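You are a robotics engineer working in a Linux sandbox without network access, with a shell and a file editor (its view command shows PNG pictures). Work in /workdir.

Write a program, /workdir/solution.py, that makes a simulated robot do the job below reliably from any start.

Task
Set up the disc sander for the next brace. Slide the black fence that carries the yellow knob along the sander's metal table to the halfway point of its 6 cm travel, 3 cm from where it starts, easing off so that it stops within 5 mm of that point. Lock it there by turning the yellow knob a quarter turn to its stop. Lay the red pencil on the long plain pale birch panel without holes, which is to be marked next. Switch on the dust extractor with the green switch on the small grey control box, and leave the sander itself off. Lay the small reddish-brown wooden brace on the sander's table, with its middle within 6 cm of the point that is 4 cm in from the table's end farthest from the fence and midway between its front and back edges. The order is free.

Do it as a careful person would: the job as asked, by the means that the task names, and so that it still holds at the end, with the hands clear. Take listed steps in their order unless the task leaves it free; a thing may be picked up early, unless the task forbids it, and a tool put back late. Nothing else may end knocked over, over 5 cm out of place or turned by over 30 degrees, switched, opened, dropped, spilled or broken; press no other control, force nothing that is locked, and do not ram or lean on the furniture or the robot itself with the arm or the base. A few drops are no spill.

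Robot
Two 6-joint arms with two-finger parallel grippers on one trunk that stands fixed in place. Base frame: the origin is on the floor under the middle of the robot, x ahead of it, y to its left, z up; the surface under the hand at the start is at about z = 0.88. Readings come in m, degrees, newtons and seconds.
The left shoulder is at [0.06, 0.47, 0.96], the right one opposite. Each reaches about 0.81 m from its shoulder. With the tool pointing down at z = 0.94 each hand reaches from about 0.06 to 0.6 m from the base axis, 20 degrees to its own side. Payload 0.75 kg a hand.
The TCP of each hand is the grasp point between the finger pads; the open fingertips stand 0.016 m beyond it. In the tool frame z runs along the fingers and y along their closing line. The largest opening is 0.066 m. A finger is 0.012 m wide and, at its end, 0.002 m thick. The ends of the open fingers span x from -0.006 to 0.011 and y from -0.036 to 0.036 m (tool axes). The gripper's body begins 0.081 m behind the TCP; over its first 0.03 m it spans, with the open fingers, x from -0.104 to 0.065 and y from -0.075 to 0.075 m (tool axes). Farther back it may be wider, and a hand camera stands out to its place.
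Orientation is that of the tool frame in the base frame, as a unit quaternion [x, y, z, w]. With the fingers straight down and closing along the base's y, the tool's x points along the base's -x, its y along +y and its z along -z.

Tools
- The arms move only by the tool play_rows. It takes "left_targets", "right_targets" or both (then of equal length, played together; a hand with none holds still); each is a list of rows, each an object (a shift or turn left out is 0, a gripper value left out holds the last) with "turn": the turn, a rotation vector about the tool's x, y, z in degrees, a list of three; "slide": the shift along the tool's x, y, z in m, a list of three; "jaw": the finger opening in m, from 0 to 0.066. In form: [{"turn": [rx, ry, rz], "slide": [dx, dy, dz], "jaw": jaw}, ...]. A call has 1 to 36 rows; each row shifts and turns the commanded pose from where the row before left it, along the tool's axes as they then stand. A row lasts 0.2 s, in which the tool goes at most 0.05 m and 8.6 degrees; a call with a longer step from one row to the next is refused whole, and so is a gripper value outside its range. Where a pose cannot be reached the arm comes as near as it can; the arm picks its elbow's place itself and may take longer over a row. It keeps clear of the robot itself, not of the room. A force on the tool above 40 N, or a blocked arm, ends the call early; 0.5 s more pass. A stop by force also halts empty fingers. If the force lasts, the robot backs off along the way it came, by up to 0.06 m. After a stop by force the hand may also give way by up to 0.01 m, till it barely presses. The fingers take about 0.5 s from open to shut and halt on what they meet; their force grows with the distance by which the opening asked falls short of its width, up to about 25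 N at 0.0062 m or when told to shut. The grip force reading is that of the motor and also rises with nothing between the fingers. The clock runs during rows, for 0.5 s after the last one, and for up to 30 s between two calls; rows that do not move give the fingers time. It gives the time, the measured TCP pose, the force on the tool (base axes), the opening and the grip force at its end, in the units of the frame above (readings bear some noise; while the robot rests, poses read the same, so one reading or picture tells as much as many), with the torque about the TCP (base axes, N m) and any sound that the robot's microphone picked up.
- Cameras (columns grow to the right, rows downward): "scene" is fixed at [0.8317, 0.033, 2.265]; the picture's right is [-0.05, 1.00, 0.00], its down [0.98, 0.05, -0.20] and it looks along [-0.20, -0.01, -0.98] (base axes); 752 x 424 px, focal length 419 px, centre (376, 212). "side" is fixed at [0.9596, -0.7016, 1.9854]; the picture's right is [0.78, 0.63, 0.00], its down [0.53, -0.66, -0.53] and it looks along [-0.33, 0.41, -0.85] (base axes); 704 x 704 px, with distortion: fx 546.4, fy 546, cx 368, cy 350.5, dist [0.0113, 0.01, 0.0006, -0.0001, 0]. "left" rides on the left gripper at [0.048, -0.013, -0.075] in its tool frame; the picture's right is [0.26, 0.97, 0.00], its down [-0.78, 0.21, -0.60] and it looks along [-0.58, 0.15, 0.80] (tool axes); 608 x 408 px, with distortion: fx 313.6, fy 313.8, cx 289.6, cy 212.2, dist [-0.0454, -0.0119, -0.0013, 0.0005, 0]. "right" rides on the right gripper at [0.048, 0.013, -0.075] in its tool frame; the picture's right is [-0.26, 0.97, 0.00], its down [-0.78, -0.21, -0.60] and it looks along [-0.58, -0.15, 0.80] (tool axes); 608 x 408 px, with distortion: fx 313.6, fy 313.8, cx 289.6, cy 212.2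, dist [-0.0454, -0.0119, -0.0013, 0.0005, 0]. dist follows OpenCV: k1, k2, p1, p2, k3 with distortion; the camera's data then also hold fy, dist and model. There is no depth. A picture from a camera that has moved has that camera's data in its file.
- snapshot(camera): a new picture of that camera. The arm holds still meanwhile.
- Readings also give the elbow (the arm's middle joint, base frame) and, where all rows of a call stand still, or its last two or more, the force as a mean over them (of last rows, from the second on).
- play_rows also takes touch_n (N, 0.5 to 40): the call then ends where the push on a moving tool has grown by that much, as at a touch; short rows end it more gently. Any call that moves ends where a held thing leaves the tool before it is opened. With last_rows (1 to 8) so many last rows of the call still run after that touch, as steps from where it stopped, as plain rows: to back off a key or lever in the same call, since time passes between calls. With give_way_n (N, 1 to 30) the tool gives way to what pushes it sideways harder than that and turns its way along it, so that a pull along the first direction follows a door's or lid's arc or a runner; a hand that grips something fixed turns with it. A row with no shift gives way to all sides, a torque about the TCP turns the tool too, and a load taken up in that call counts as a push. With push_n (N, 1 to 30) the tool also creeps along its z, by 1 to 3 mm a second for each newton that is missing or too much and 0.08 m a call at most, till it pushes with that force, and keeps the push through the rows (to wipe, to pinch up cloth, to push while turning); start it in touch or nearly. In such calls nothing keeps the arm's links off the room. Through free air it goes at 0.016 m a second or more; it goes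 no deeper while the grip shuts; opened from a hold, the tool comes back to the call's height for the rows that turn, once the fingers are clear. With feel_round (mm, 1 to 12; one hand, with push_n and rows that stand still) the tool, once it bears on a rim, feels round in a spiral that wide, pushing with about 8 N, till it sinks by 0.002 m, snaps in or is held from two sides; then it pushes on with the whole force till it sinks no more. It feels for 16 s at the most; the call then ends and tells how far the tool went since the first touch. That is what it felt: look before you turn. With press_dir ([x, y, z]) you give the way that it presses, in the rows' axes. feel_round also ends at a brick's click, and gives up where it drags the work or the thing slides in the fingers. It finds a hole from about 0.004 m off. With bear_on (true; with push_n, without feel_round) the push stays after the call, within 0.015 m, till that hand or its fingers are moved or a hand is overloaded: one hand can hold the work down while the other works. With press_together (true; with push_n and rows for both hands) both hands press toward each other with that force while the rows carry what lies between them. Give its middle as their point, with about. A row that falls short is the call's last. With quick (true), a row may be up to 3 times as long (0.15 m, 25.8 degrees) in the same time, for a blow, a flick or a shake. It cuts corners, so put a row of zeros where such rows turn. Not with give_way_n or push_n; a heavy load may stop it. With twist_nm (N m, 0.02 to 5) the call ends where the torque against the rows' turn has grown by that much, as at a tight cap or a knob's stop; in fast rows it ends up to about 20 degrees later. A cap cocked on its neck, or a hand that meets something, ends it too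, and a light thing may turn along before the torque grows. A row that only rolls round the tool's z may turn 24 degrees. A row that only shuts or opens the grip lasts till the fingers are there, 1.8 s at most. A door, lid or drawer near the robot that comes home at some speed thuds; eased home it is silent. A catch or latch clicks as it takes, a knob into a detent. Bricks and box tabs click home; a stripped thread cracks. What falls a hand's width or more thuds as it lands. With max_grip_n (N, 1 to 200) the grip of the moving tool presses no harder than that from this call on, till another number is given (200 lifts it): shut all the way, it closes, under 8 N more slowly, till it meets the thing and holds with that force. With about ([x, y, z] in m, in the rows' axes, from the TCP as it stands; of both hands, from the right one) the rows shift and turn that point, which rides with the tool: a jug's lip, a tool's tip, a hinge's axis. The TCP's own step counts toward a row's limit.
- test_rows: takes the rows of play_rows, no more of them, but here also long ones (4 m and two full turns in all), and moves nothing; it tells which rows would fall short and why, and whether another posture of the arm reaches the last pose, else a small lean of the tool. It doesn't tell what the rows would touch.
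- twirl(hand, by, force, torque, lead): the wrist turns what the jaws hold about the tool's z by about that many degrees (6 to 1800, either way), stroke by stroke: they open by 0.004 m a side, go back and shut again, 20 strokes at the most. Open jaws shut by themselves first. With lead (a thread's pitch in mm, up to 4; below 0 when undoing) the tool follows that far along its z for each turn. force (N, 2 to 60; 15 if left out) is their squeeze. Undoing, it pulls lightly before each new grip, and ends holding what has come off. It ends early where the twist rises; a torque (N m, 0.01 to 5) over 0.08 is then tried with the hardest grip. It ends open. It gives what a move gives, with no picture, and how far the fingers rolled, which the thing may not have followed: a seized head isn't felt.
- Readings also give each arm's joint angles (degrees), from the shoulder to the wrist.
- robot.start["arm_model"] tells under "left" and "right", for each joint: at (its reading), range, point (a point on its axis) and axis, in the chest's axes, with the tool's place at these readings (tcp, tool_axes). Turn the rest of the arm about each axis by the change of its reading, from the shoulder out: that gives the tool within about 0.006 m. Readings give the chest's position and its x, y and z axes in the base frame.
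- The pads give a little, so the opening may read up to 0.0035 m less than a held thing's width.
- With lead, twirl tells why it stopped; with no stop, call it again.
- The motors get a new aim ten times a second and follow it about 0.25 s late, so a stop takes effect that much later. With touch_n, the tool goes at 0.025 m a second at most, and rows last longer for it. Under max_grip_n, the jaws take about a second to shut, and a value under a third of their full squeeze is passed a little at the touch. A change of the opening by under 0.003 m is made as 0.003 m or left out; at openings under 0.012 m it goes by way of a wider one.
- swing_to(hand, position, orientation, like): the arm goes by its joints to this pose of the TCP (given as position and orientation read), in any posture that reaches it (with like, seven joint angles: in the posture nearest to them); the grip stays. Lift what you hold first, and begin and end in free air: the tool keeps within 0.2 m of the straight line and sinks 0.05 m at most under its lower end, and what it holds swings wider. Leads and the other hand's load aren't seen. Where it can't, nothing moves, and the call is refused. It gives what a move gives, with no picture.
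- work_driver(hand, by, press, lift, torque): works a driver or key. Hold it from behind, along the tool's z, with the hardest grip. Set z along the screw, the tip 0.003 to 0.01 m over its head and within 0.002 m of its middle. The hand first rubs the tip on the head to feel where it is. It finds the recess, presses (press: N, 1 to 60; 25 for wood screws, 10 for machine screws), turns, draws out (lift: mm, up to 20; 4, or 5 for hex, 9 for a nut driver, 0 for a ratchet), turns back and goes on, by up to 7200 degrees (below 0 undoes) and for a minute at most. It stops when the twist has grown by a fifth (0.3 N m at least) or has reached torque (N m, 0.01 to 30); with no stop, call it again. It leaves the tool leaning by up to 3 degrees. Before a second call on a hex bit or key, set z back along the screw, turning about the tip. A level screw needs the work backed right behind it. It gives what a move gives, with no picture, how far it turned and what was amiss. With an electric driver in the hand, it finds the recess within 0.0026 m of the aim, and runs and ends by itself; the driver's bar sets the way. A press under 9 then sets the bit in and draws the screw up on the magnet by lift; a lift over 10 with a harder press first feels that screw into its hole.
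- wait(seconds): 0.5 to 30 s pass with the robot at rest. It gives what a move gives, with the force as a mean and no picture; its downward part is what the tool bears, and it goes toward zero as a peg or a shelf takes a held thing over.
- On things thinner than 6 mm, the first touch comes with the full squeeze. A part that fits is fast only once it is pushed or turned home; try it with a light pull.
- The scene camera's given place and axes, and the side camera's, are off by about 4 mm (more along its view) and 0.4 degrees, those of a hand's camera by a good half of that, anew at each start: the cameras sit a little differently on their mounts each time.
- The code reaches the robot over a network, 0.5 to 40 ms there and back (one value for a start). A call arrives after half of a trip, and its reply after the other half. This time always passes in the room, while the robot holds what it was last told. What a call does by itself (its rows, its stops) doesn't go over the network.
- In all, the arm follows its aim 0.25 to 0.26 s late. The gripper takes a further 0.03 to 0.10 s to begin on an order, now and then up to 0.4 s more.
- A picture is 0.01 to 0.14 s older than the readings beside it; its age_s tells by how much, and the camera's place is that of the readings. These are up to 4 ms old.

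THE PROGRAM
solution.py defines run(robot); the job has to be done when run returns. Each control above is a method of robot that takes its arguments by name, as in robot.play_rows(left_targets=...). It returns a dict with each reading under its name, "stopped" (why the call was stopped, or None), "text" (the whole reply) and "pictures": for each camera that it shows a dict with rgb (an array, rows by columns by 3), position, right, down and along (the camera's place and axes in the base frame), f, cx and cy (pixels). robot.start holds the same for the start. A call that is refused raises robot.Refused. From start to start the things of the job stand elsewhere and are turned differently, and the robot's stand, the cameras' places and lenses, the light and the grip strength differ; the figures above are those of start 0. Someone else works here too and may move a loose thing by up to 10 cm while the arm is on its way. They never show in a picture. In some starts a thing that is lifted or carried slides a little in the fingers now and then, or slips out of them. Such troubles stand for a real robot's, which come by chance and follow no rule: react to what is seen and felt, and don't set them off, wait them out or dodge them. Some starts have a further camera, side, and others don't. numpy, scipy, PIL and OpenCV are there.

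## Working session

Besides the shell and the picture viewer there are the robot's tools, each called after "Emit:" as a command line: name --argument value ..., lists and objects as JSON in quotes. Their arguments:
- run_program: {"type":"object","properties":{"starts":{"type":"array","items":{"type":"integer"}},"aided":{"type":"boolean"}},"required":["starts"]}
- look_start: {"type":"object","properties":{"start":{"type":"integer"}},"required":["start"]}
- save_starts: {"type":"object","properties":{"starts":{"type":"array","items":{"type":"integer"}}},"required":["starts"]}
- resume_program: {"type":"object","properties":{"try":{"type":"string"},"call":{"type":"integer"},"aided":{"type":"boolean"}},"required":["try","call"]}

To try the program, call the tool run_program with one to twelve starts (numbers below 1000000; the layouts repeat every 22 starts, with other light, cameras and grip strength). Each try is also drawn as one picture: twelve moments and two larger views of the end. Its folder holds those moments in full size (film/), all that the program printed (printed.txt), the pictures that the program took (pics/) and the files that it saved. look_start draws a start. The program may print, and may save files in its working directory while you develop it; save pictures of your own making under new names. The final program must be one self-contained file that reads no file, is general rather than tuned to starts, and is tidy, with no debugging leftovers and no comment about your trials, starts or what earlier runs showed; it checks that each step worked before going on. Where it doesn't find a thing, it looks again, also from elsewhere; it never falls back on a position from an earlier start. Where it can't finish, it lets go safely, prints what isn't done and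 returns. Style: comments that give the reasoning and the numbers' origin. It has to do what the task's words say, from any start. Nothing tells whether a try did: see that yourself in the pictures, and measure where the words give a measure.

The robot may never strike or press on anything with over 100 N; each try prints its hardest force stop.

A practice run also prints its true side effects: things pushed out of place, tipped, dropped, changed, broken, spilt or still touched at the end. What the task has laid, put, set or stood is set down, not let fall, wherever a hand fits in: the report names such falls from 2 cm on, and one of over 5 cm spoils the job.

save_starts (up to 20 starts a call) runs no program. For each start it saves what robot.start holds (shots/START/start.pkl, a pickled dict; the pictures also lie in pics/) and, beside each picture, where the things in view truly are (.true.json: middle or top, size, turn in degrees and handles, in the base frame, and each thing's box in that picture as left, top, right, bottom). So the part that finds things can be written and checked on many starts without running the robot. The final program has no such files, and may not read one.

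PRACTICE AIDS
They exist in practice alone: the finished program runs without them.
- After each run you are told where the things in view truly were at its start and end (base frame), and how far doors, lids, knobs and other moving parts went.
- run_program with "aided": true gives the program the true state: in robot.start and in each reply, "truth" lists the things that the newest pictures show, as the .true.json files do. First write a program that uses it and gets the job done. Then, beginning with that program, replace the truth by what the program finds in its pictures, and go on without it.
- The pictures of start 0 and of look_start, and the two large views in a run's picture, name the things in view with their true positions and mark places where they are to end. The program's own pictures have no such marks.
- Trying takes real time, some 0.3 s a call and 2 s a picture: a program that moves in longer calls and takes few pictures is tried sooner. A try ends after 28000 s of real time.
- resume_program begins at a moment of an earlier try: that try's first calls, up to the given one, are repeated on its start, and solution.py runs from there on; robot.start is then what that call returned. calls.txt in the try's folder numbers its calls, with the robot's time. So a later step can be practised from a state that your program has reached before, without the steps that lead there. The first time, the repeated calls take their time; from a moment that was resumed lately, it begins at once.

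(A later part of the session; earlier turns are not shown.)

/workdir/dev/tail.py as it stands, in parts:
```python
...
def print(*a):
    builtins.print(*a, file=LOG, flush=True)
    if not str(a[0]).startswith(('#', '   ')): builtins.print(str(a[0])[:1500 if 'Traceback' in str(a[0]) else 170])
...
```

```bash
cd /workdir/dev; cat src/p7.py
```

```text
# ------------------------------------------------------------------------------- the job

class Job(Workshop):
    TRAVEL = 0.030          # half of the fence's 6 cm
    NEAR = 0.0038           # of the 5 mm allowed, the rest is kept for the error of measuring
    QUARTER = 90

    def __init__(self, robot):
        super().__init__(robot)
        self.set_down = set()       # things that the hand laid where they are, and that didn't fall there

    # ----- fence and knob

    def knob_grip(self, stance, travel, turn):
        """The pose that holds the wing by its flat sides, with the tool's axis through its middle.

        The knob is too far for a hand from straight above. A leaning hand turns it by
        rolling alone, the wing pivoting between the pads as in a universal joint.
        """
        heading, tilt, first_roll = stance
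        sander = self.frame(self.sander)
        wing = sander @ level(0, -travel, 0, -turn)
        tool = tool_pose(wing[:3, 3], heading, tilt)
        x, y, _ = tool[:3, :3].T @ wing[:3, 0]
        # The roll grows with the turn; of its two solutions, take the one that goes on from the first.
        roll = first_roll + turn + wrap(np.degrees(np.arctan2(y, x)) - first_roll - turn, 180)
        # The tips go 7 mm past the wing's middle, which keeps them off the fence below.
        return tool @ pose(turn=(0, 0, roll)) @ pose((0, 0, 0.007 - TIP))

    def knob_stance(self):
        """The arm and the way to lean that reach the knob most nearly upright."""
        knob = self.frame(self.sander)[:3, 3]
        for tilt, arm in itertools.product(range(10, 60, 2), self.arms):
            x, y, _ = knob - arm.chain.shoulder
            heading = np.degrees(np.arctan2(y, x))
            # The camera is to be on the near side, where it sees the table, halfway through the turn.
            first_roll = wrap(heading - self.belief[self.sander.name][3] + 45, 180) - 45
            stance = (heading, tilt, first_roll)
            grips = [self.knob_grip(stance, travel, turn) for travel, turn in ((0, 0), (self.TRAVEL, 0), (self.TRAVEL, 105))]
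            if all(arm.reach(grip, spare=0.028) is not None for grip in grips):
                return arm, stance
        raise Failed('the knob is out of reach')

    def setting(self):
        """The fence's travel and the knob's turn."""
        return self.belief[self.sander.name][4:]

    def expect(self, travel, turn):
        self.belief.reset(self.sander.name, (travel, turn), (0.004, 12), first=4)

    def take_knob(self, arm, stance):
        def grip():
            return self.knob_grip(stance, *self.setting())

        self.travel(arm, self.need(arm, grip() @ pose((0, 0, -0.04))), WIDE_OPEN)
        self.look(arm, self.sander)
        # Once the wing is turned across the fence, a wider opening would set the lower finger on it.
        opening = 0.028 if self.setting()[1] < 30 else 0.022
        arm.move(grip() @ pose((0, 0, -0.018)), 0.005, opening, within=0.003)
        arm.move(grip(), 0.003, within=0.002)
        # The wing is 8 mm thick; leaning pads stand up to 19 mm apart on it and its stem.
        if not 0.003 < arm.grip(0) < 0.021:
            raise Failed('the fingers missed the knob')

    def watch_fence(self, arm):
        """Measure the setting with the knob in hand. The fingers may hide its wing, but not table and fence."""
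        belief, view = self.belief.copy(), arm.snapshot()
        belief.loosen(arm.name, np.r_[[0.5] * 6, [0.001] * 3, [0] * 6])     # the load bends the arm, for now
        fit = max((Fit(belief, view, self.sander, view.clear) for _ in range(3)), key=lambda fit: fit.support[:2].min())
        if fit.support[:2].min() > 0.55:
            fit.update(belief)
            self.expect(*belief[self.sander.name][4:])
        return self.setting()

    def ease_fence(self, arm, within):
        """Slide the held fence to its mark in ever shorter steps, with a look after each.

        Each step adds to the last command, so it also takes up the slack in the joints.
        """
        along, slack = -self.frame(self.sander)[:3, 1], 0.0
        for _ in range(7):
            travel, turn = self.watch_fence(arm)
            miss, start = self.TRAVEL - travel, arm.tool()
            if abs(miss) < within or abs(slack) > 0.01:     # more slack than that, and the lock has taken
                return
            step = np.sign(miss) * max(abs(miss) - 0.004, 0.7 * abs(miss))
            if abs(step) > 0.01:
                arm.move(moved(start, step * along), 0.002)
            else:
                arm.nudge(step * along)
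            went = (arm.tool() - start)[:3, 3] @ along
            slack += (step - went) * (abs(step) <= 0.01)
            self.expect(travel + went, turn)

    def work_knob(self, arm, stance):
        """Slide and lock in one hold, since every new grip would shift the loose fence by some millimetres."""
        self.take_knob(arm, stance)

        def roll_for(turn):
            return self.need(arm, self.knob_grip(stance, self.TRAVEL, turn))[5]

        def turn_to(turn):
            self.expect(self.setting()[0], np.clip(turn, 0, self.QUARTER))
            arm.roll(roll_for(turn) - arm.joints()[5])

        # The pads give, so the wing trails the hand by 10 to 20 degrees: the hand turns past each stop.
        travel, turn = self.setting()
        if turn < 60 or abs(travel - self.TRAVEL) > self.NEAR:
            if turn > 20:
                turn_to(-10)
            self.ease_fence(arm, 0.0012)
            # Most of the nudge that turning gives the fence comes early, while it can still be put right.
            turn_to(40)
            self.ease_fence(arm, 0.002)
        for beyond in (14, 22, 30):
            turn_to(self.QUARTER + beyond)
            if self.watch_fence(arm)[1] > self.QUARTER - 2:
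                break
        self.let_go(arm, 0.024)

    def set_fence(self):
        self.find(self.sander)
        arm, stance = self.knob_stance()
        # Seen from afar and from two sides, the sander gives away this arm's errors.
        for turn, backs in ((45, (0.15, 0.18, 0.12)), (90, (0.09, 0.12))):
            self.inspect(arm, self.sander, self.knob_grip(stance, self.setting()[0], turn), backs)
        arm, stance = self.knob_stance()
        for attempt in itertools.count():
            self.measure(arm, self.sander, self.knob_grip(stance, *self.setting()), (0.06, 0.09, 0.12))
            travel, turn = self.setting()
            # The turn is measured to about 3 degrees; one that a second twist doesn't better is the stop.
            if abs(travel - self.TRAVEL) < self.NEAR and turn > self.QUARTER - (2.5 if attempt < 2 else 5):
                return
            if attempt == 4:
                raise Failed('the fence does not stay at its mark, or the knob does not reach its stop')
            self.work_knob(arm, stance)

    # ----- extractor switch

    def lever_grip(self, tilt, lean):
        """The pose that pinches the lever's head from left and right, so it can pivot in the pads."""
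        head = apply(self.frame(self.box) @ pose(turn=(0, lean, 0)), (0, 0, 0.027))
        return tool_pose(head, self.belief[self.box.name][3], tilt) @ pose((-0.004, 0, 0.008 - TIP))

    def lever_stance(self):
        for tilt, arm in itertools.product(range(10, 60, 2), self.arms):
            if arm.reach(self.lever_grip(tilt, self.box.OFF), spare=0.05) is not None:
                return arm, tilt
        raise Failed('the switch is out of reach')

    def switch_on(self):
        self.find(self.box)
        arm, tilt = self.lever_stance()
        for _ in range(4):
            # From straight ahead the lever's lean hardly shows, so it is also seen from the side.
            views = [self.inspect(arm, self.box, self.lever_grip(tilt, 0) @ pose(turn=(0, 0, roll))) for roll in (70, 0)]
            if not any(views):
                self.located.discard(self.box)
                raise Failed('the control box does not show clearly')
            lean = self.belief[self.box.name][4]
            if lean < 0:        # it rests only at its two stops
                return
            arm, tilt = self.lever_stance()
            self.travel(arm, self.need(arm, self.lever_grip(tilt, lean) @ pose((0, 0, -0.04))), WIDE_OPEN)
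            self.look(arm, self.box)
            arm.move(self.lever_grip(tilt, lean), 0.005, jaw=0.03, within=0.002)
            if arm.grip(0) > 0.003:
                self.belief.reset(self.box.name, [0], [22], first=4)
                leans = lean + eased(10) * (self.box.ON - lean)
                arm.follow([self.need(arm, self.lever_grip(tilt, lean)) for lean in leans])
                # Past the middle of its 20 mm stroke it snaps home; a stiff one holds the soft arm back.
                arm.settle(self.lever_grip(tilt, self.box.ON), 0.008)
            self.let_go(arm, 0.03)
        raise Failed('the lever does not stay on')

    def need(self, arm, tool):
        joints = arm.reach(tool, spare=0.002)
        if joints is None:
            raise Failed(f'the {arm.name} arm cannot reach')
        return joints

    # ----- brace and pencil

    def grips(self, thing):
        """Ways to hold a long thing across its middle: (cost, the tool's pose in its frame)."""
        for heading, tilt, along in itertools.product((0, 180), thing.tilts, thing.grip_places):
            tool = tool_pose((along, 0, 0), heading, tilt) @ pose((-0.004, 0, -0.01))      # the pads' middle
            lowest = apply(tool, finger_corners(0, 1))[:, 2].min()
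            rise = thing.tip_height - thing.above_bench - lowest
            yield abs(tilt) / 30 + abs(along) / 0.02, tool @ pose((0, 0, rise / tool[2, 2]))

    def brace_goal(self):
        """4 cm in from the table's end that is far from the fence, midway across."""
        table = self.sander.table
        return self.frame(self.sander) @ pose(table.centre + (0, 0.04 - table.half[1], table.half[2] + self.brace.above_bench))

    def brace_rests(self):
        # Along the table is the tidiest. Turned, it is kept 15 mm from the disc and moved toward the front.
        for turn, inward in itertools.product((0, 15, -15, 30, -30, 45, -45, 60, -60), (0.015, 0)):
            half_across = 0.06 * abs(np.sin(np.radians(turn))) + 0.015
            shift = min(-0.005, 0.039 - half_across)
            yield abs(turn) / 40 + (0.015 - inward) * 20, self.brace_goal() @ level(shift, inward, 0, 90 + turn)

    def pencil_rests(self):
        # Only the panel's near end is bare and in reach. Across it, a little askew, the pencil has most margin.
        for turn, along in itertools.product((15, -15, 0, 30, -30), (0, -0.015)):
            yield abs(abs(turn) - 15) / 30 - along * 30, self.frame(self.panel) @ level(along, 0, self.pencil.above_bench, 90 + turn)

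    def in_place(self, thing):
        if thing is self.brace:
            offset = (inv(self.brace_goal()) @ self.frame(thing))[:3, 3]
            return norm(offset[:2]) < 0.05 and abs(offset[2]) < 0.008       # 6 cm are allowed
        ends = apply(inv(self.frame(self.panel)) @ self.frame(thing), thing.marks)
        return ends[:, 0].min() > -0.055 and np.abs(ends[:, 1]).max() < 0.093

    def strain(self, arm, tool, thing):
        """The cost of working at this pose: next to none with room around the hand and reach to spare."""
        if arm.reach(tool, spare=0.015) is None or arm.reach(self.above(arm, tool), spare=0.008) is None:
            return np.inf
        stretched = arm.reach(tool, spare=0.03) is None
        # Raised a little, so that the top which the thing lies on doesn't count as too near.
        room = min(self.room(at, thing.opening, thing) for at in (moved(tool, (0, 0, 0.007)), self.above(arm, tool)))
        return 0.5 * stretched + 100 * max(0, 0.015 - room) + 200 * max(0, -room)

    def above(self, arm, tool):
        """35 mm over a pose, and a little toward the shoulder to save reach."""
        inward = unit((arm.chain.shoulder - tool[:3, 3]) * (1, 1, 0))
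        return moved(tool, 0.008 * inward + (0, 0, 0.035))

    def best_rest(self, arm, thing, grip, rests):
        """The cheapest rest, either end first; the less the wrist must roll to get there, the better."""
        roll = self.need(arm, self.frame(thing) @ grip)[5]
        options = []
        for (cost, rest), flip in itertools.product(rests, (0, 180)):
            rest = rest @ level(0, 0, 0, flip)
            cost += self.strain(arm, rest @ grip, thing)
            options.append((cost + (cost < np.inf and abs(self.need(arm, rest @ grip)[5] - roll) / 300), rest))
        return min(options, key=first)

    def plan(self, thing, arms, rests):
        """The arm and grip that suit both where the thing lies and where it is to lie."""
        best = (np.inf, None, None)
        options = [(cost + self.strain(arm, self.frame(thing) @ grip, thing), arm, grip)
                   for arm in arms for cost, grip in self.grips(thing)]
        for cost, arm, grip in sorted(options, key=first):
            if cost < best[0]:
                best = min(best, (cost + self.best_rest(arm, thing, grip, rests)[0], arm, grip), key=first)
        if best[1] is None:
            raise Failed(f'no grip on the {thing.name} is within reach')
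        return best[1:]

    def pick(self, arm, thing, rests):
        """Take the thing, having looked once more from close by; it may have been moved meanwhile."""
        for _ in range(4):
            _, grip = self.plan(thing, [arm], rests)
            planned = self.frame(thing) @ grip
            self.measure(arm, thing, planned, (0.11, 0.14, 0.08), reach=0.14)
            if norm(pose_miss(self.frame(thing) @ grip, planned) * (1, 1, 1, 0.1, 0.1, 0.1)) > 0.025:
                continue
            planned = self.frame(thing) @ grip
            self.travel(arm, self.need(arm, self.above(arm, planned)), WIDE_OPEN)
            if self.look(arm, thing, 0.14) and norm(pose_miss(self.frame(thing) @ grip, planned)[:3]) < 0.01:
                break
        else:
            raise Failed(f'the {thing.name} does not stay where it is seen')
        self.lower(arm, self.frame(thing) @ grip, thing.opening)
        arm.grip(0)
        if not self.holds(arm, thing):
            raise Failed(f'the fingers missed the {thing.name}')
        self.located.discard(thing)
        return grip

    def lower(self, arm, tool, jaw=None):
        """Line up in free air, then sink to 1.5 mm beyond the pose; the soft joints take that up."""
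        def touches():
            return arm.reading('force')[2] > 11     # sinking freely, friction alone reads up to 9 N

        arm.move(moved(tool, (0, 0, 0.016)), 0.006, jaw, within=0.003)
        arm.move(moved(tool, (0, 0, -0.0015)), 0.003)
        short = (arm.tool() - tool)[2, 3]
        if short > 0.0015 and not touches():
            arm.nudge((0, 0, -min(short, 0.004)))
        if touches():
            arm.send([(arm.command + 2 * arm.joints()) / 3])    # ease off, so that the fingers can slide

    def holds(self, arm, thing):
        # The pads may read up to 3.5 mm less than the thing is thick.
        return -0.005 < arm.gap() - 2 * thing.body.half[1] < 0.004

    def carry(self, arm, thing, grip, rests):
        """Set the held thing down at a rest; if the way there stays blocked, where it came from."""
        load = apply(inv(grip), lattice(spread(thing.solids[0].half[0], 7), *[spread(thing.body.half[1], 2)] * 2))
        origin, rest = self.frame(thing), self.best_rest(arm, thing, grip, rests)[1]
        for place in (rest, rest, rest, origin, origin, None):
            if place is None:       # as a last resort, straight down from where it is
                place = arm.tool() @ inv(grip)
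                place[2, 3] = origin[2, 3]
            try:
                if (arm.tool() @ inv(grip))[2, 3] < origin[2, 3] + 0.015:
                    arm.move(self.above(arm, arm.tool()), 0.008)
                self.travel(arm, self.need(arm, self.above(arm, place @ grip)), load=load)
                self.lower(arm, place @ grip)
                break
            except (Failed, self.robot.Refused) as trouble:
                print(f'Carrying the {thing.name}: {trouble}')
                arm.grip(0)
                # A stop just over the place is the thing touching down early.
                if not self.holds(arm, thing) or norm((place @ grip - arm.tool())[:3, 3]) < 0.012:
                    break
        if not self.holds(arm, thing):
            self.dropped.add(thing)
            raise Failed(f'the {thing.name} slipped out of the fingers')
        self.put(self.belief, thing, *place[:2, 3], turn_of(place)[2], place[2, 3] - thing.above_bench)
        self.located.add(thing)
        self.set_down.add(thing)
        arm.grip(thing.opening - 0.006)
        arm.move(self.above(arm, arm.tool()), 0.008)

    def lay(self, thing, base, rests):
        """Lay the thing on the base at one of its rests. One that fell there is taken up and laid anew."""
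        def laid():
            if thing not in self.set_down or thing not in self.located:
                return False
            self.measure(arm, thing, place, (0.1, 0.07, 0.13))
            return self.in_place(thing)

        self.find(base)
        self.find(thing)
        arm, grip = self.plan(thing, self.arms, list(rests()))
        # The base is measured first, while the fingers are empty and out of the picture's way.
        place = self.best_rest(arm, thing, grip, list(rests()))[1] @ grip
        self.measure(arm, base, place, (0.13, 0.1, 0.16))
        if self.in_place(thing) and laid():
            return
        grip = self.pick(arm, thing, list(rests()))
        self.set_down.discard(thing)
        self.carry(arm, thing, grip, list(rests()))
        place = self.frame(thing) @ grip
        if not laid():
            raise Failed(f'the {thing.name} lies off its place')

    def lay_brace(self):
        self.lay(self.brace, self.sander, self.brace_rests)

    def lay_pencil(self):
        self.lay(self.pencil, self.panel, self.pencil_rests)


def run(robot):
    job = Job(robot)
    job.overview(job.things, robot.start['pictures']['scene'])
    # The fence comes before the brace, which would be in the hand's way at the knob.
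    to_do = {'set and lock the fence': job.set_fence,
             'switch on the dust extractor': job.switch_on,
             "lay the brace on the sander's table": job.lay_brace,
             'lay the pencil on the birch panel': job.lay_pencil}
    # Each step begins by looking at how things stand, so it can simply be begun again. What
    # still fails gets a second round, as the other steps may have cleared the way.
    for name in list(to_do) * 2:
        for _ in range(3):
            if name in to_do:
                try:
                    to_do[name]()
                    del to_do[name]
                except (Failed, robot.Refused) as trouble:
                    print(f'Trying to {name}: {trouble}')
                job.clear_hands()
    for name in to_do:
        print(f'Not done: {name}')
```

```bash
cd /workdir/runs/013_start3; ls; grep -n "^   " log.txt | awk '{ $1=$1; print }' | cut -c1-170 | sed -n 1,200p | awk -F'[: ]+' '$2>45 && $2<135'
```

```text
calls.txt
film
film.png
fit_001.jpg
fit_002.jpg
fit_003.jpg
fit_004.jpg
fit_005.jpg
fit_006.jpg
fit_007.jpg
fit_008.jpg
fit_009.jpg
fit_010.jpg
fit_011.jpg
fit_012.jpg
fit_013.jpg
fit_014.jpg
fit_015.jpg
fit_016.jpg
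fit_017.jpg
fit_018.jpg
fit_019.jpg
fit_020.jpg
fit_021.jpg
fit_022.jpg
fit_023.jpg
fit_024.jpg
fit_025.jpg
fit_026.jpg
log.pkl
log.txt
pics
printed.txt
solution.py
27: 45.5 r roll<turn_to n4 at [ 478.3 -44.3 1100.9] lag [-0.2 1.9 0.4 -0.8 2.7 -1.1] F [-12. -16. -0.] gap 0.0116
29: 46.9 r grip<let_go n1 at [ 482.7 -46.8 1102.8] lag [-0.5 1.8 0.4 -1.3 2. -0.9] F [ 2. -4. 2.] gap 0.0244
30: 48.4 r move<let_go n5 at [ 465. -64.1 1132.7] lag [ 0.2 2.5 -0.7 -0.4 0.1 0.3] F [18. 19. 10.] gap 0.0235
31: 50.2 r swing<travel n6 at [ 425.8 -61.8 1135. ] lag [-0. 2.4 -0.8 -0.5 0.6 0.1] F [15. 17. 9.] gap 0.0661
33: 52.2 r swing<travel n3 at [ 458.7 -50.7 1130.5] lag [ 0.3 0.2 0.4 -0.7 0.1 0.2] F [-16. -16. -13.] gap 0.0661
35: 54.4 r move<take_knob n5 at [ 469.4 -40.1 1115. ] lag [ 0.3 0.1 0.4 -1. 0.5 0.4] F [-14. -14. -8.] gap 0.0223
36: 55.4 r settle<move n2 at [ 469. -39. 1119.5] lag [ 0.4 0.2 0.2 -1.1 0.5 0.5] F [-17. -17. -12.] gap 0.0223
37: 57.4 r move<take_knob n7 at [ 476.5 -32.9 1106.9] lag [ 0.2 -0.3 0.1 -0.9 1.2 0.3] F [-18. -18. -5.] gap 0.0229
38: 58.3 r settle<move n2 at [ 475.4 -30. 1107.3] lag [ 0.3 -0.2 -0.2 -0.6 1.6 -0.1] F [-21. -21. -6.] gap 0.0229
39: 59.3 r settle<move n2 at [ 475.5 -28.1 1107.4] lag [ 0.6 -0.2 -0.6 -0.2 1.6 0. ] F [-5. -2. 9.] gap 0.0235
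40: 60.2 r settle<move n2 at [ 475.5 -28.1 1107.3] lag [ 0.8 -0.2 -0.6 -0.1 1.1 0.3] F [-12. -8. 4.] gap 0.0232
41: 61.2 r settle<move n2 at [ 475.5 -28.1 1107.2] lag [ 1.1 -0.2 -0.6 0. 0.9 0.3] F [-3. 3. 11.] gap 0.0232
42: 62.1 r grip<take_knob n1 at [ 473.6 -28.3 1105.9] lag [ 1.1 -0.3 -0.4 0.3 1.2 0.6] F [-8. -1. 11.] gap 0.018
43: 63.9 r roll<turn_to n6 at [ 474.9 -29.3 1106.2] lag [ 1.1 -0.4 -0.2 0. 0.9 -1.5] F [-12. -7. 3.] gap 0.0165
45: 65.7 r roll<turn_to n4 at [ 476.7 -28.3 1108.2] lag [ 0.9 -0.2 -0.6 0.3 0.6 -2.8] F [ 2. 5. 11.] gap 0.0168
47: 67.5 r roll<turn_to n4 at [ 477.2 -27.6 1109.5] lag [ 1. -0.2 -0.8 0.2 0.4 -4.9] F [-3. -1. 6.] gap 0.0197
49: 69.6 r grip<let_go n1 at [ 477.1 -27.1 1109.3] lag [ 1. -0.3 -0.4 0.2 -0.1 -4.7] F [10. 12. 9.] gap 0.0244
50: 71.1 r move<let_go n5 at [ 457. -49.9 1136.8] lag [-0.3 0.3 3.8 1.3 -3.9 -6.1] F [16. 18. 8.] gap 0.0244
51: 73.0 r swing<travel n5 at [ 424.5 -68.5 1130.8] lag [-1. -0. 4. 1.8 -3.8 -6.3] F [11. 12. 3.] gap 0.0655
53: 79.1 r swing<travel n16 at [ 332.5 -479.2 1149.7] lag [-2.4 4.6 -2.3 -0.2 -4.7 -7.4] F [13. 1. 8.] gap 0.0655
54: 83.2 l swing<travel n13 at [ 520.8 237.4 1028.9] lag [-0.1 0.1 0.1 -0.1 0.9 0.2] F [-16. 10. -5.] gap 0.0661
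56: 87.7 l swing<travel n13 at [ 522.2 222.4 1032.5] lag [-0.1 -0.1 0.4 -0.2 0.5 -0.2] F [-14. 11. -4.] gap 0.0661
58: 89.7 l swing<travel n4 at [ 575.6 225.6 1006.5] lag [ 0.2 -0.1 0.8 -0.5 -0.2 0.3] F [-22. 13. -8.] gap 0.0661
60: 92.9 l move<switch_on n9 at [601.3 219.6 973.1] lag [ 0.1 0.3 -0.6 -0.2 0.4 0.1] F [-3. 1. 2.] gap 0.0299
61: 93.9 l settle<move n2 at [598.7 221.1 970. ] lag [-0.1 0.2 0.2 -0.2 -0.4 0.1] F [ 9. -4. 3.] gap 0.0299
62: 94.8 l settle<move n2 at [598.2 221.6 973.9] lag [-0.1 0.3 -0.1 -0.2 0.4 0.2] F [-23. 13. -6.] gap 0.0299
63: 95.8 l grip<switch_on n1 at [598.3 220.7 973.8] lag [-0.1 0.5 -0.4 -0. 0.6 0.1] F [-21. 12. -1.] gap 0.011
64: 98.3 l switch_on<run n10 at [580.4 220.9 974.3] lag [-0.1 2.5 -0.8 -0.2 0.5 -0.1] F [ 23. -13. 3.] gap 0.0107 heard: click
65: 99.3 l grip<let_go n1 at [579.4 221. 973.4] lag [-0.1 2.4 -0.4 -0.1 0.3 -0.1] F [ 23. -14. 2.] gap 0.0296
66: 100.9 l move<let_go n5 at [ 562.4 221. 1006.1] lag [ 0.1 2.3 0.7 -0.5 -0.2 0.3] F [ 1. 2. -9.] gap 0.0296
67: 104.7 l swing<travel n13 at [ 523. 236.9 1034. ] lag [-0. 2.2 -0.7 -0.2 0.6 0.3] F [ 21. -13. 4.] gap 0.0655
69: 109.1 l swing<travel n13 at [ 530.5 221.6 1035.3] lag [-0.1 0.1 0.2 -0.1 0.2 -0.1] F [-16. 11. -6.] gap 0.0655
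71: 113.8 l swing<travel n14 at [ 299.3 466.5 1174.8] lag [-0.2 1.1 -0.5 -0. -0.2 -0.1] F [13. -1. 10.] gap 0.0655
72: 115.0 r swing<travel n3 at [ 332.2 -481.3 1149.4] lag [-3.2 4.4 -2. -0.1 -5. -7.5] F [13. -2. 10.] gap 0.0655
73: 119.7 r swing<travel n13 at [ 405.5 -160.7 1189. ] lag [-1.6 -1.7 3.9 1.3 -3. -6.7] F [-12. -11. -12.] gap 0.0655
75: 124.9 r swing<travel n12 at [ 379.6 -422.1 984. ] lag [-4.8 5.7 -2.6 2. -6.3 -9.7] F [14. 4. 3.] gap 0.0655
77: 127.7 r swing<travel n4 at [ 466.5 -428.6 942.6] lag [-2. 4.4 -4.6 2.2 -2.9 -7.8] F [-14. -3. -1.] gap 0.0655
79: 130.8 r move<lower n7 at [ 479. -429.7 927.9] lag [-2.5 5.6 -6.1 2.6 -2.7 -8.7] F [9. 1. 4.] gap 0.0516
80: 131.8 r settle<move n2 at [ 468.8 -424.7 919.7] lag [-2.6 6.5 -5.8 1.6 -3.3 -8. ] F [16. 2. -3.] gap 0.0516
81: 132.7 r settle<move n2 at [ 458.5 -422.2 919.6] lag [-2.7 6.2 -5.3 1.7 -3.7 -8.1] F [16. 2. -3.] gap 0.0516
82: 133.7 r settle<move n2 at [ 450.4 -424.2 919.2] lag [-2.9 6.2 -5.2 2. -3.9 -8.5] F [16. 2. -3.] gap 0.0516
83: 134.6 r settle<move n2 at [ 442.9 -426.8 919.3] lag [-2.9 6.4 -5.4 1.3 -3.7 -7.6] F [16. 1. -2.] gap 0.0516
```

```bash
cd /workdir/runs/013_start3; sed -n 20,62p calls.txt | cut -c1-260; cat printed.txt | cut -c1-300; sed -n 8,52p log.txt | cut -c1-220
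```

```text
20 35.4 s snapshot
21 36.7 s play_rows
22 36.8 s snapshot
23 39.7 s play_rows
24 39.7 s snapshot
25 43.8 s play_rows
26 43.9 s snapshot
27 45.5 s play_rows
28 45.6 s snapshot
29 46.9 s play_rows
30 48.4 s play_rows
31 50.2 s play_rows
32 50.3 s snapshot
33 52.2 s play_rows
34 52.2 s snapshot
35 54.4 s play_rows
36 55.4 s play_rows
37 57.4 s play_rows
38 58.3 s play_rows
39 59.3 s play_rows
40 60.2 s play_rows
41 61.2 s play_rows
42 62.1 s play_rows
43 63.9 s play_rows
44 63.9 s snapshot
45 65.7 s play_rows
46 65.7 s snapshot
47 67.5 s play_rows
48 67.5 s snapshot
49 69.6 s play_rows
50 71.1 s play_rows
51 73.0 s play_rows
52 73.0 s snapshot
53 79.1 s play_rows
54 83.2 s play_rows
55 83.2 s snapshot
56 87.7 s play_rows
57 87.7 s snapshot
58 89.7 s play_rows
59 89.8 s snapshot
60 92.9 s play_rows
61 93.9 s play_rows
62 94.8 s play_rows
Carrying the pencil: the right arm cannot go straight there
Carrying the pencil: the right arm was stopped: stopped in row 3 (right hand): the force on the tool passed its limit at 56 N (the readings are from after the stop); the 
Trying to lay the pencil on the birch panel: the pencil slipped out of the fingers
the right arm cannot go straight there
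#4 r san ok q [0.83 0.83 0.83] sup [0.85 0.9  0.81] u 0.9 [ 480.6    2.2 1100. ] [ 0.7 -0.1 -1. ] d [ 0.3  0.2 -0.3]  true 0.0 true 0.0
   23.0 r move<take_knob n5 at [ 469.3  -10.  1117.7] lag [ 0.3  0.2  0.1 -0.7  0.3 -0. ] F [-4. -4. -0.] gap 0.0281 
   25.0 r move<take_knob n7 at [ 477.2   -2.4 1100.9] lag [ 0.1  0.2  0.4 -0.5  0.5 -0.1] F [-18. -20. -11.] gap 0.0281 
   25.9 r settle<move n2 at [ 477.6   -1.8 1105. ] lag [ 0.2  0.4  0.3 -0.9  0.2  0. ] F [-18. -21. -13.] gap 0.0281 
   26.9 r settle<move n2 at [ 476.    -1.4 1108.9] lag [ 0.2  0.4 -0.2 -0.5  0.8 -0.1] F [-19. -21. -14.] gap 0.0281 
   27.9 r settle<move n2 at [ 478.2   -0.8 1109.1] lag [ 0.2  0.5 -0.6 -0.3  0.5 -0.4] F [ 5.  7. 10.] gap 0.0281 
   28.8 r settle<move n2 at [ 477.7   -2.5 1104.8] lag [ 0.2  0.4 -0.2 -0.6 -0.  -0.1] F [-1. -3. -0.] gap 0.0281 
   29.8 r grip<take_knob n1 at [ 480.4   -5.1 1104.8] lag [-0.1  0.5 -0.3 -1.1  0.1 -0.5] F [-6. -8. -0.] gap 0.0136 
#w -0.1 -1 sup [0.35 0.88 0.52] true [0.0018, 5.4] gap 0.0136
   33.7 r move<ease_fence n15 at [ 480.5  -29.8 1104.8] lag [ 0.4  2.5 -0.2 -1.   0.  -0. ] F [21. 25. 11.] gap 0.0136 
#w 26.5 -21 sup [0.83 0.88 0.45] true [0.0266, 3.7] gap 0.0136
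   35.4 r nudge<ease_fence n4 at [ 480.5  -31.6 1104.8] lag [ 0.4  2.7 -0.6 -0.7  0.3 -0.1] F [20. 25. 10.] gap 0.0136 
#w 28.6 -21 sup [0.84 0.88 0.43] true [0.0285, 3.7] gap 0.0136
   36.7 r nudge<ease_fence n2 at [ 480.4  -32.3 1104.8] lag [ 0.4  2.7 -0.7 -0.8  0.4 -0.1] F [20. 25. 11.] gap 0.0136 
#w 29.2 -21 sup [0.86 0.88 0.46] true [0.0291, 3.7] gap 0.0136
   39.7 r roll<turn_to n10 at [ 481.9  -37.4 1105.7] lag [ 0.   2.3 -0.2 -0.9  0.6 -0.9] F [18. 17. 10.] gap 0.0139 
#w 29.4 39 sup [0.84 0.83 0.66] true [0.0301, 38.6] gap 0.0139
   43.8 r roll<turn_to n16 at [ 479.3  -43.2 1101.7] lag [-0.2  2.   0.3 -0.9  2.2 -1.4] F [ 0. -4.  5.] gap 0.0125 
#w 29.7 86 sup [0.88 0.85 0.33] true [0.029, 80.8] gap 0.0125
   45.5 r roll<turn_to n4 at [ 478.3  -44.3 1100.9] lag [-0.2  1.9  0.4 -0.8  2.7 -1.1] F [-12. -16.  -0.] gap 0.0116 
#w 29.7 88 sup [0.83 0.82 0.14] true [0.0289, 83.2] gap 0.0116
   46.9 r grip<let_go n1 at [ 482.7  -46.8 1102.8] lag [-0.5  1.8  0.4 -1.3  2.  -0.9] F [ 2. -4.  2.] gap 0.0244 
   48.4 r move<let_go n5 at [ 465.   -64.1 1132.7] lag [ 0.2  2.5 -0.7 -0.4  0.1  0.3] F [18. 19. 10.] gap 0.0235 
   50.2 r swing<travel n6 at [ 425.8  -61.8 1135. ] lag [-0.   2.4 -0.8 -0.5  0.6  0.1] F [15. 17.  9.] gap 0.0661 
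#5 r san ok q [0.75 0.75 0.74] sup [0.76 0.73 0.82] u 0.6 [ 480.8    2.2 1100. ] [ 0.8 28.6 86.8] d [-0.7  0.2  0.5]  true 0.0289 true 83.2
   52.2 r swing<travel n3 at [ 458.7  -50.7 1130.5] lag [ 0.3  0.2  0.4 -0.7  0.1  0.2] F [-16. -16. -13.] gap 0.0661 
#6 r san ok q [0.72 0.72 0.72] sup [0.78 0.69 0.78] u 0.7 [ 480.9    2.2 1100. ] [ 0.8 28.5 86.8] d [ 0.2 -0.3 -0.3]  true 0.0289 true 83.2
   54.4 r move<take_knob n5 at [ 469.4  -40.1 1115. ] lag [ 0.3  0.1  0.4 -1.   0.5  0.4] F [-14. -14.  -8.] gap 0.0223 
   55.4 r settle<move n2 at [ 469.   -39.  1119.5] lag [ 0.4  0.2  0.2 -1.1  0.5  0.5] F [-17. -17. -12.] gap 0.0223 
   57.4 r move<take_knob n7 at [ 476.5  -32.9 1106.9] lag [ 0.2 -0.3  0.1 -0.9  1.2  0.3] F [-18. -18.  -5.] gap 0.0229 
   58.3 r settle<move n2 at [ 475.4  -30.  1107.3] lag [ 0.3 -0.2 -0.2 -0.6  1.6 -0.1] F [-21. -21.  -6.] gap 0.0229 
   59.3 r settle<move n2 at [ 475.5  -28.1 1107.4] lag [ 0.6 -0.2 -0.6 -0.2  1.6  0. ] F [-5. -2.  9.] gap 0.0235 
   60.2 r settle<move n2 at [ 475.5  -28.1 1107.3] lag [ 0.8 -0.2 -0.6 -0.1  1.1  0.3] F [-12.  -8.   4.] gap 0.0232 
   61.2 r settle<move n2 at [ 475.5  -28.1 1107.2] lag [ 1.1 -0.2 -0.6  0.   0.9  0.3] F [-3.  3. 11.] gap 0.0232 
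   62.1 r grip<take_knob n1 at [ 473.6  -28.3 1105.9] lag [ 1.1 -0.3 -0.4  0.3  1.2  0.6] F [-8. -1. 11.] gap 0.018 
   63.9 r roll<turn_to n6 at [ 474.9  -29.3 1106.2] lag [ 1.1 -0.4 -0.2  0.   0.9 -1.5] F [-12.  -7.   3.] gap 0.0165 
#w 28.1 85 sup [0.77 0.74 0.52] true [0.0289, 90.0] gap 0.0165
   65.7 r roll<turn_to n4 at [ 476.7  -28.3 1108.2] lag [ 0.9 -0.2 -0.6  0.3  0.6 -2.8] F [ 2.  5. 11.] gap 0.0168 
#w 28.9 87 sup [0.76 0.75 0.7 ] true [0.0289, 90.0] gap 0.0168
   67.5 r roll<turn_to n4 at [ 477.2  -27.6 1109.5] lag [ 1.  -0.2 -0.8  0.2  0.4 -4.9] F [-3. -1.  6.] gap 0.0197 
#w 29.2 90 sup [0.67 0.73 0.77] true [0.0289, 90.0] gap 0.0197
   69.6 r grip<let_go n1 at [ 477.1  -27.1 1109.3] lag [ 1.  -0.3 -0.4  0.2 -0.1 -4.7] F [10. 12.  9.] gap 0.0244 
   71.1 r move<let_go n5 at [ 457.   -49.9 1136.8] lag [-0.3  0.3  3.8  1.3 -3.9 -6.1] F [16. 18.  8.] gap 0.0244 
   73.0 r swing<travel n5 at [ 424.5  -68.5 1130.8] lag [-1.  -0.   4.   1.8 -3.8 -6.3] F [11. 12.  3.] gap 0.0655 
#7 r san ok q [0.75 0.63 0.63] sup [0.76 0.74 0.81] u 0.7 [ 480.9    2.3 1100. ] [ 0.9 28.4 93.4] d [-0.4  0.4  0.4]  true 0.0289 true 90.0
```

```bash
cd /workdir; cat > solution.py <<'EOF'
import numpy as np
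def run(robot):
    print('START', robot.start['text'][:1500])
    z = {'slide': [0,0,0], 'turn': [0,0,0]}
    r = robot.test_rows(right_targets=[z]); print('TEST', r.keys(), r['text'])
    r = robot.play_rows(right_targets=[{'turn': [0,0,2]}]*4); print('ROLL', r['text'])
    r = robot.play_rows(right_targets=[{'jaw': 0.024}]); print('OPEN', r['text'])
    r = robot.play_rows(right_targets=[{'slide': [0,0,-0.008]}]*5); print('BACK', r['text'])
    r = robot.test_rows(right_targets=[{'slide': [0,0,0.3]}]); print('TEST', r['text'])
    r = robot.play_rows(right_targets=[{'slide': [0,0,-0.02]}]*2); print('BACK', r['text'])
EOF
```

```text
(no output)
```

Emit:
resume_program --try "013_start3" --call 46

```text
start 3: the program ran to its end; ended at 71 s after 6 calls; force stops 1, the hardest at 40 N; side effects: none; picture: runs/014_start3/film.png
truly, at the start (base frame, m): sander fence middle [0.496, -0.002, 1.072], slid to 0.0 (shut 0.0, open 0.06); fence lock middle [0.483, -0.001, 1.098], turned to 0.0 degrees (shut 0.0, open 90.0); pencil middle [0.331, -0.169, 0.884], turned 18.0 degrees; birch back panel middle [0.816, -0.395, 0.884], turned -1.0 degrees; hardwood brace middle [0.44, -0.426, 0.895], turned -6.0 degrees; sander table top [0.493, -0.115, 1.062], turned -90.0 degrees; tape measure middle [0.3, -0.55, 0.913], turned -90.0 degrees
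truly, at the end (base frame, m): sander fence middle [0.496, -0.031, 1.072], slid to 0.0289 (shut 0.0, open 0.06); fence lock middle [0.483, -0.029, 1.098], turned to 90.0 degrees (shut 0.0, open 90.0); pencil middle [0.331, -0.169, 0.884], turned 18.0 degrees; birch back panel middle [0.816, -0.395, 0.884], turned -1.0 degrees; hardwood brace middle [0.44, -0.426, 0.895], turned -6.0 degrees; sander table top [0.492, -0.115, 1.062], turned -90.0 degrees; sanding disc middle [0.551, -0.08, 1.07], turned to -0.0 degrees (shut 0.0, open 360.0); sander switch middle [0.61, -0.08, 1.159], turned to -22.0 degrees (shut -22.0, open 22.0); disc sander middle [0.604, -0.082, 1.017], turned -90.0 degrees
truly, parts that move: sander fence slides from 0 (shut) to 60 (open) mm: 0 at the start, 0 to 30.1 on the way, 28.9 at the end; fence lock turns from 0 (shut) to 90 (open) degrees: 0 at the start, 0 to 90 on the way, 90 at the end; sander switch turns from -22 (shut) to 22 (open) degrees: -22 at the start, -22 to -22 on the way, -22 at the end; extractor switch turns from -22 (shut) to 22 (open) degrees: -22 at the start, -22 to -22 on the way, -22 at the end; sanding disc turns from 0 (shut) to 360 (open) degrees: -0 at the start, -0 to -0 on the way, -0 at the end
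orce: [10.4, 11.3, 8.6]
right_mean force: [6.45, 6.85, 5.26]
right_wrist_torque: [-0.25, 0.23, 0.07]
right_finger_gap: 0.0244
right_grip_force: 0.0
right_joint angles: [46.8, 24.1, 0.0, 57.0, -0.2, 55.6, -26.6]
right_elbow: [0.181, -0.341, 1.21]
right hand out of reach, approached as far as the arm can: row 1 (row 1: the arm can't take that pose from this posture; short by 0.0 m and 5.0 degrees)
right joints allow a turn about the tool's z of: [200.0, -150.0]
chest position: [0.0, -0.0, 0.96]
chest axes: [[1.0, 0.0, 0.0], [0.0, 1.0, 0.0], [0.0, 0.0, 1.0]]
BACK clock: 69.9
left_position: [0.3, 0.47, 1.158]
left_orientation: [0.0, 1.0, 0.0, -0.005]
left_force: [-0.9, -0.3, 1.0]
left_wrist_torque: [0.0, -0.05, 0.0]
left_finger_gap: 0.0661
left_grip_force: 0.3
left_joint angles: [0.0, -19.2, 0.0, 90.8, 0.0, 109.1, 0.0]
left_elbow: [0.017, 0.47, 1.263]
right_position: [0.4753, -0.0298, 1.1095]
right_orientation: [-0.552, 0.743, 0.074, 0.37]
right_force: [-15.1, -17.7, -8.5]
right_wrist_torque: [-0.23, 0.31, 0.04]
right_finger_gap: 0.0244
right_grip_force: 0.0
right_joint angles: [46.3, 22.1, 0.0, 60.9, 1.3, 52.7, -27.3]
right_elbow: [0.176, -0.349, 1.2159]
right joints allow a turn about the tool's z of: [200.0, -140.0]
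chest position: [0.0, -0.0, 0.96]
chest axes: [[1.0, 0.0, 0.0], [0.0, 1.0, 0.0], [0.0, 0.0, 1.0]]
stops so far: 1, the hardest at 40 N
stopped in row 4 (right hand): the force on the tool passed its limit at 40 N (the readings are from after the stop); the commanded pose is now the measured one
TEST right hand would fall short: row 1 (row 1: the arm is stretched; short by 0.142 m and 0.0 degrees; no clear posture reaches the last pose from here)
BACK clock: 70.9
left_position: [0.3, 0.47, 1.158]
left_orientation: [0.0, 1.0, 0.0, -0.005]
left_force: [-0.5, 0.7, 0.3]
left_wrist_torque: [-0.03, 0.0, 0.0]
left_finger_gap: 0.0661
left_grip_force: 0.1
left_joint angles: [0.0, -19.2, 0.0, 90.8, 0.0, 109.1, 0.0]
left_elbow: [0.017, 0.47, 1.263]
right_position: [0.4662, -0.0451, 1.1148]
right_orientation: [-0.552, 0.749, 0.068, 0.36]
right_force: [20.7, 18.2, 6.0]
right_wrist_torque: [0.17, -0.24, 0.03]
right_finger_gap: 0.0249
right_grip_force: 1.3
right_joint angles: [46.0, 19.0, 0.0, 64.0, 0.9, 54.0, -27.1]
right_elbow: [0.1671, -0.359, 1.2241]
right joints allow a turn about the tool's z of: [200.0, -140.0]
chest position: [0.0002, -0.0, 0.96]
chest axes: [[1.0, 0.0, -0.0002], [0.0, 1.0, 0.0], [0.0002, 0.0, 1.0]]
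stops so far: 1, the hardest at 40 N
```

```bash
cd /workdir/runs/014_start3; grep -v "^left_\|^chest" printed.txt | cut -c1-260
```

```text
START taken
TEST dict_keys(['stopped', 'text', 'every row is in reach', 'pictures']) every row is in reach
ROLL clock: 67.1
right_position: [0.4777, -0.0261, 1.1109]
right_orientation: [-0.555, 0.746, 0.064, 0.362]
right_force: [-2.0, 0.2, 8.2]
right_wrist_torque: [-0.7, 0.59, 1.36]
right_finger_gap: 0.0186
right_grip_force: 33.0
right_joint angles: [46.8, 24.0, 0.0, 56.9, -0.2, 55.9, -26.5]
right_elbow: [0.181, -0.341, 1.21]
right joints allow a turn about the tool's z of: [190.0, -150.0]
OPEN clock: 68.8
right_position: [0.4779, -0.0257, 1.1106]
right_orientation: [-0.556, 0.745, 0.063, 0.364]
right_force: [10.4, 11.3, 8.6]
right_mean force: [6.45, 6.85, 5.26]
right_wrist_torque: [-0.25, 0.23, 0.07]
right_finger_gap: 0.0244
right_grip_force: 0.0
right_joint angles: [46.8, 24.1, 0.0, 57.0, -0.2, 55.6, -26.6]
right_elbow: [0.181, -0.341, 1.21]
right hand out of reach, approached as far as the arm can: row 1 (row 1: the arm can't take that pose from this posture; short by 0.0 m and 5.0 degrees)
right joints allow a turn about the tool's z of: [200.0, -150.0]
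BACK clock: 69.9
right_position: [0.4753, -0.0298, 1.1095]
right_orientation: [-0.552, 0.743, 0.074, 0.37]
right_force: [-15.1, -17.7, -8.5]
right_wrist_torque: [-0.23, 0.31, 0.04]
right_finger_gap: 0.0244
right_grip_force: 0.0
right_joint angles: [46.3, 22.1, 0.0, 60.9, 1.3, 52.7, -27.3]
right_elbow: [0.176, -0.349, 1.2159]
right joints allow a turn about the tool's z of: [200.0, -140.0]
stops so far: 1, the hardest at 40 N
stopped in row 4 (right hand): the force on the tool passed its limit at 40 N (the readings are from after the stop); the commanded pose is now the measured one
TEST right hand would fall short: row 1 (row 1: the arm is stretched; short by 0.142 m and 0.0 degrees; no clear posture reaches the last pose from here)
BACK clock: 70.9
right_position: [0.4662, -0.0451, 1.1148]
right_orientation: [-0.552, 0.749, 0.068, 0.36]
right_force: [20.7, 18.2, 6.0]
right_wrist_torque: [0.17, -0.24, 0.03]
right_finger_gap: 0.0249
right_grip_force: 1.3
right_joint angles: [46.0, 19.0, 0.0, 64.0, 0.9, 54.0, -27.1]
right_elbow: [0.1671, -0.359, 1.2241]
right joints allow a turn about the tool's z of: [200.0, -140.0]
stops so far: 1, the hardest at 40 N
```

```bash
cd /workdir/runs; for r in 012_start0 012_start2 013_start2 013_start7 013_start14 013_start16 013_start20; do echo == $r; grep -A1 "roll<turn_to" $r/log.txt | grep -v "^--" | sed 's/roll<turn_to//; s/sup \[.*\] true/true/' | cut -c1-150 | paste - - | tail -n +2 | awk '{$1=$1;print}'; done
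```

```text
== 012_start0
== 012_start2
== 013_start2
46.1 r n15 at [ 481.6 -45.5 1109.6] lag [ 0.3 1.7 0.3 -0.6 0.9 -0.6] F [7. 6. 3.] gap 0.0133 #w 28.5 90 true [0.0294, 90.0] gap 0.0133
== 013_start7
41.7 r n16 at [ 474.6 -41.4 1104. ] lag [-0.1 1.7 0.6 -1.1 2.1 -1.4] F [4. 2. 8.] gap 0.012 #w 28.1 90 true [0.0295, 90.0] gap 0.012
== 013_start14
48.5 l n19 at [ 478.7 28.8 1105.7] lag [ 0.2 0.5 -1. -0.2 0.4 2. ] F [ 4. -4. 8.] gap 0.0166 #w 31.1 89 true [0.0305, 90.0] gap 0.0166
== 013_start16
42.1 r n16 at [ 482.7 -44. 1103.3] lag [ 0. 1.8 0.5 -0.9 2.2 -1.1] F [4. 3. 8.] gap 0.0122 #w 28.2 92 true [0.0285, 90.0] gap 0.0122
== 013_start20
43.5 l n19 at [ 482.5 74. 1105.9] lag [ 0.2 0.4 -0.8 -0. 1. 2.1] F [-13. 10. 0.] gap 0.0164 #w 32.3 89 true [0.032, 90.0] gap 0.0164
```

```bash
cd /workdir; cat > solution.py <<'EOF'
import numpy as np
def show(tag, r):
    print(tag, [l for l in r['text'].split('\n') if not l.startswith(('left', 'chest', 'right_elbow', 'right joints'))], [k for k in r if not k.startswith(('left','right_','chest'))])
def run(robot):
    r = robot.play_rows(right_targets=[{'turn': [0,0,2]}]*4); show('ROLL', r)
    r = robot.play_rows(right_targets=[{'jaw': 0.024}]); show('OPEN', r)
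    r = robot.play_rows(right_targets=[{'jaw': 0.034}]); show('OPEN2', r)
    r = robot.play_rows(right_targets=[{'slide': [0,0,-0.005]}]*10); show('BACK', r)
    r = robot.play_rows(right_targets=[{'slide': [0,0,-0.01]}]*5); show('BACK', r)
    for _ in range(2):
        r = robot.swing_to(hand='right', position=r['right_position'], orientation=r['right_orientation'], like=r['right_joint angles']); show('SWING', r)
    r = robot.play_rows(right_targets=[{'slide': [0,0,0]}]); show('STILL', r)
    r = robot.swing_to(hand='right', position=[0.3,-0.47,1.158], orientation=[0,1,0,0], like=[0,-19,0,91,0,109,0]); show('HOME', r)
    r = robot.play_rows(right_targets=[{'slide': [0,0,0]}]); show('STILL', r)
EOF
```

```text
(no output)
```

Emit:
resume_program --try "013_start3" --call 46

```text
start 3: the program ran to its end; ended at 77 s after 10 calls; force stops 1, the hardest at 40 N; side effects: none; picture: runs/015_start3/film.png
truly, at the start (base frame, m): sander fence middle [0.496, -0.002, 1.072], slid to 0.0 (shut 0.0, open 0.06); fence lock middle [0.483, -0.001, 1.098], turned to 0.0 degrees (shut 0.0, open 90.0); pencil middle [0.331, -0.169, 0.884], turned 18.0 degrees; birch back panel middle [0.816, -0.395, 0.884], turned -1.0 degrees; hardwood brace middle [0.44, -0.426, 0.895], turned -6.0 degrees; sander table top [0.493, -0.115, 1.062], turned -90.0 degrees; tape measure middle [0.3, -0.55, 0.913], turned -90.0 degrees
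truly, at the end (base frame, m): sander fence middle [0.496, -0.031, 1.072], slid to 0.0289 (shut 0.0, open 0.06); fence lock middle [0.483, -0.03, 1.098], turned to 90.0 degrees (shut 0.0, open 90.0); pencil middle [0.331, -0.169, 0.884], turned 18.0 degrees; birch back panel middle [0.816, -0.395, 0.884], turned -1.0 degrees; hardwood brace middle [0.44, -0.426, 0.895], turned -6.0 degrees; sander table top [0.492, -0.115, 1.062], turned -90.0 degrees; tape measure middle [0.3, -0.55, 0.913], turned -90.0 degrees
truly, parts that move: sander fence slides from 0 (shut) to 60 (open) mm: 0 at the start, 0 to 28.9 on the way, 28.9 at the end; fence lock turns from 0 (shut) to 90 (open) degrees: 0 at the start, 0 to 90 on the way, 90 at the end; extractor switch turns from -22 (shut) to 22 (open) degrees: -22 at the start, -22 to -22 on the way, -22 at the end; sanding disc turns from 0 (shut) to 360 (open) degrees: -0 at the start, -0 to -0 on the way, -0 at the end; sander switch turns from -22 (shut) to 22 (open) degrees: -22 at the start, -22 to -22 on the way, -22 at the end
'right_finger_gap: 0.0342', 'right_grip_force: 0.1', 'right_joint angles: [46.4, 17.4, 0.0, 63.5, 1.1, 55.8, -27.2]', 'stops so far: 1, the hardest at 40 N'] ['stopped', 'text', 'clock', "right joints allow a turn about the tool's z of", 'stops so far', 'pictures']
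SWING ['clock: 73.0', 'right_position: [0.4578, -0.048, 1.1264]', 'right_orientation: [-0.556, 0.746, 0.068, 0.359]', 'right_force: [-3.4, -3.6, 1.0]', 'right_wrist_torque: [0.06, -0.03, 0.05]', 'right_finger_gap: 0.0342', 'right_grip_force: 0.0', 'right_joint angles: [46.5, 17.6, 0.0, 63.8, 0.8, 55.8, -27.2]', 'stops so far: 1, the hardest at 40 N'] ['stopped', 'text', 'clock', 'stops so far', 'pictures']
SWING ['clock: 73.8', 'right_position: [0.4572, -0.0473, 1.1229]', 'right_orientation: [-0.558, 0.747, 0.07, 0.354]', 'right_force: [-3.6, -4.3, 1.0]', 'right_wrist_torque: [0.22, -0.22, 0.0]', 'right_finger_gap: 0.0342', 'right_grip_force: 0.1', 'right_joint angles: [46.5, 17.9, 0.0, 63.8, 1.0, 56.0, -27.2]', 'stops so far: 1, the hardest at 40 N'] ['stopped', 'text', 'clock', 'stops so far', 'pictures']
STILL ['clock: 74.5', 'right_position: [0.4575, -0.0471, 1.1216]', 'right_orientation: [-0.558, 0.748, 0.068, 0.353]', 'right_force: [-5.9, -5.8, -1.0]', 'right_mean force: [-6.19, -5.27, -1.76]', 'right_wrist_torque: [0.2, -0.27, -0.03]', 'right_finger_gap: 0.0342', 'right_grip_force: 0.2', 'right_joint angles: [46.5, 18.0, 0.0, 63.8, 1.0, 56.0, -27.2]', 'stops so far: 1, the hardest at 40 N'] ['stopped', 'text', 'clock', "right joints allow a turn about the tool's z of", 'stops so far', 'pictures']
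HOME ['clock: 76.2', 'right_position: [0.3062, -0.4691, 1.1536]', 'right_orientation: [-0.003, 1.0, 0.001, -0.007]', 'right_force: [12.6, 0.5, 9.1]', 'right_wrist_torque: [0.04, -0.28, 0.06]', 'right_finger_gap: 0.0342', 'right_grip_force: 0.1', 'right_joint angles: [0.2, -18.3, 0.0, 90.8, 0.1, 108.2, -0.3]', 'stops so far: 1, the hardest at 40 N'] ['stopped', 'text', 'clock', 'stops so far', 'pictures']
STILL ['clock: 77.0', 'right_position: [0.3055, -0.4696, 1.1535]', 'right_orientation: [-0.001, 1.0, 0.001, -0.008]', 'right_force: [12.0, 0.8, 9.2]', 'right_mean force: [11.96, 1.01, 8.29]', 'right_wrist_torque: [0.01, -0.35, 0.04]', 'right_finger_gap: 0.0342', 'right_grip_force: 0.0', 'right_joint angles: [0.1, -18.3, 0.0, 90.9, 0.1, 108.3, -0.1]', 'stops so far: 1, the hardest at 40 N'] ['stopped', 'text', 'clock', "right joints allow a turn about the tool's z of", 'stops so far', 'pictures']
```

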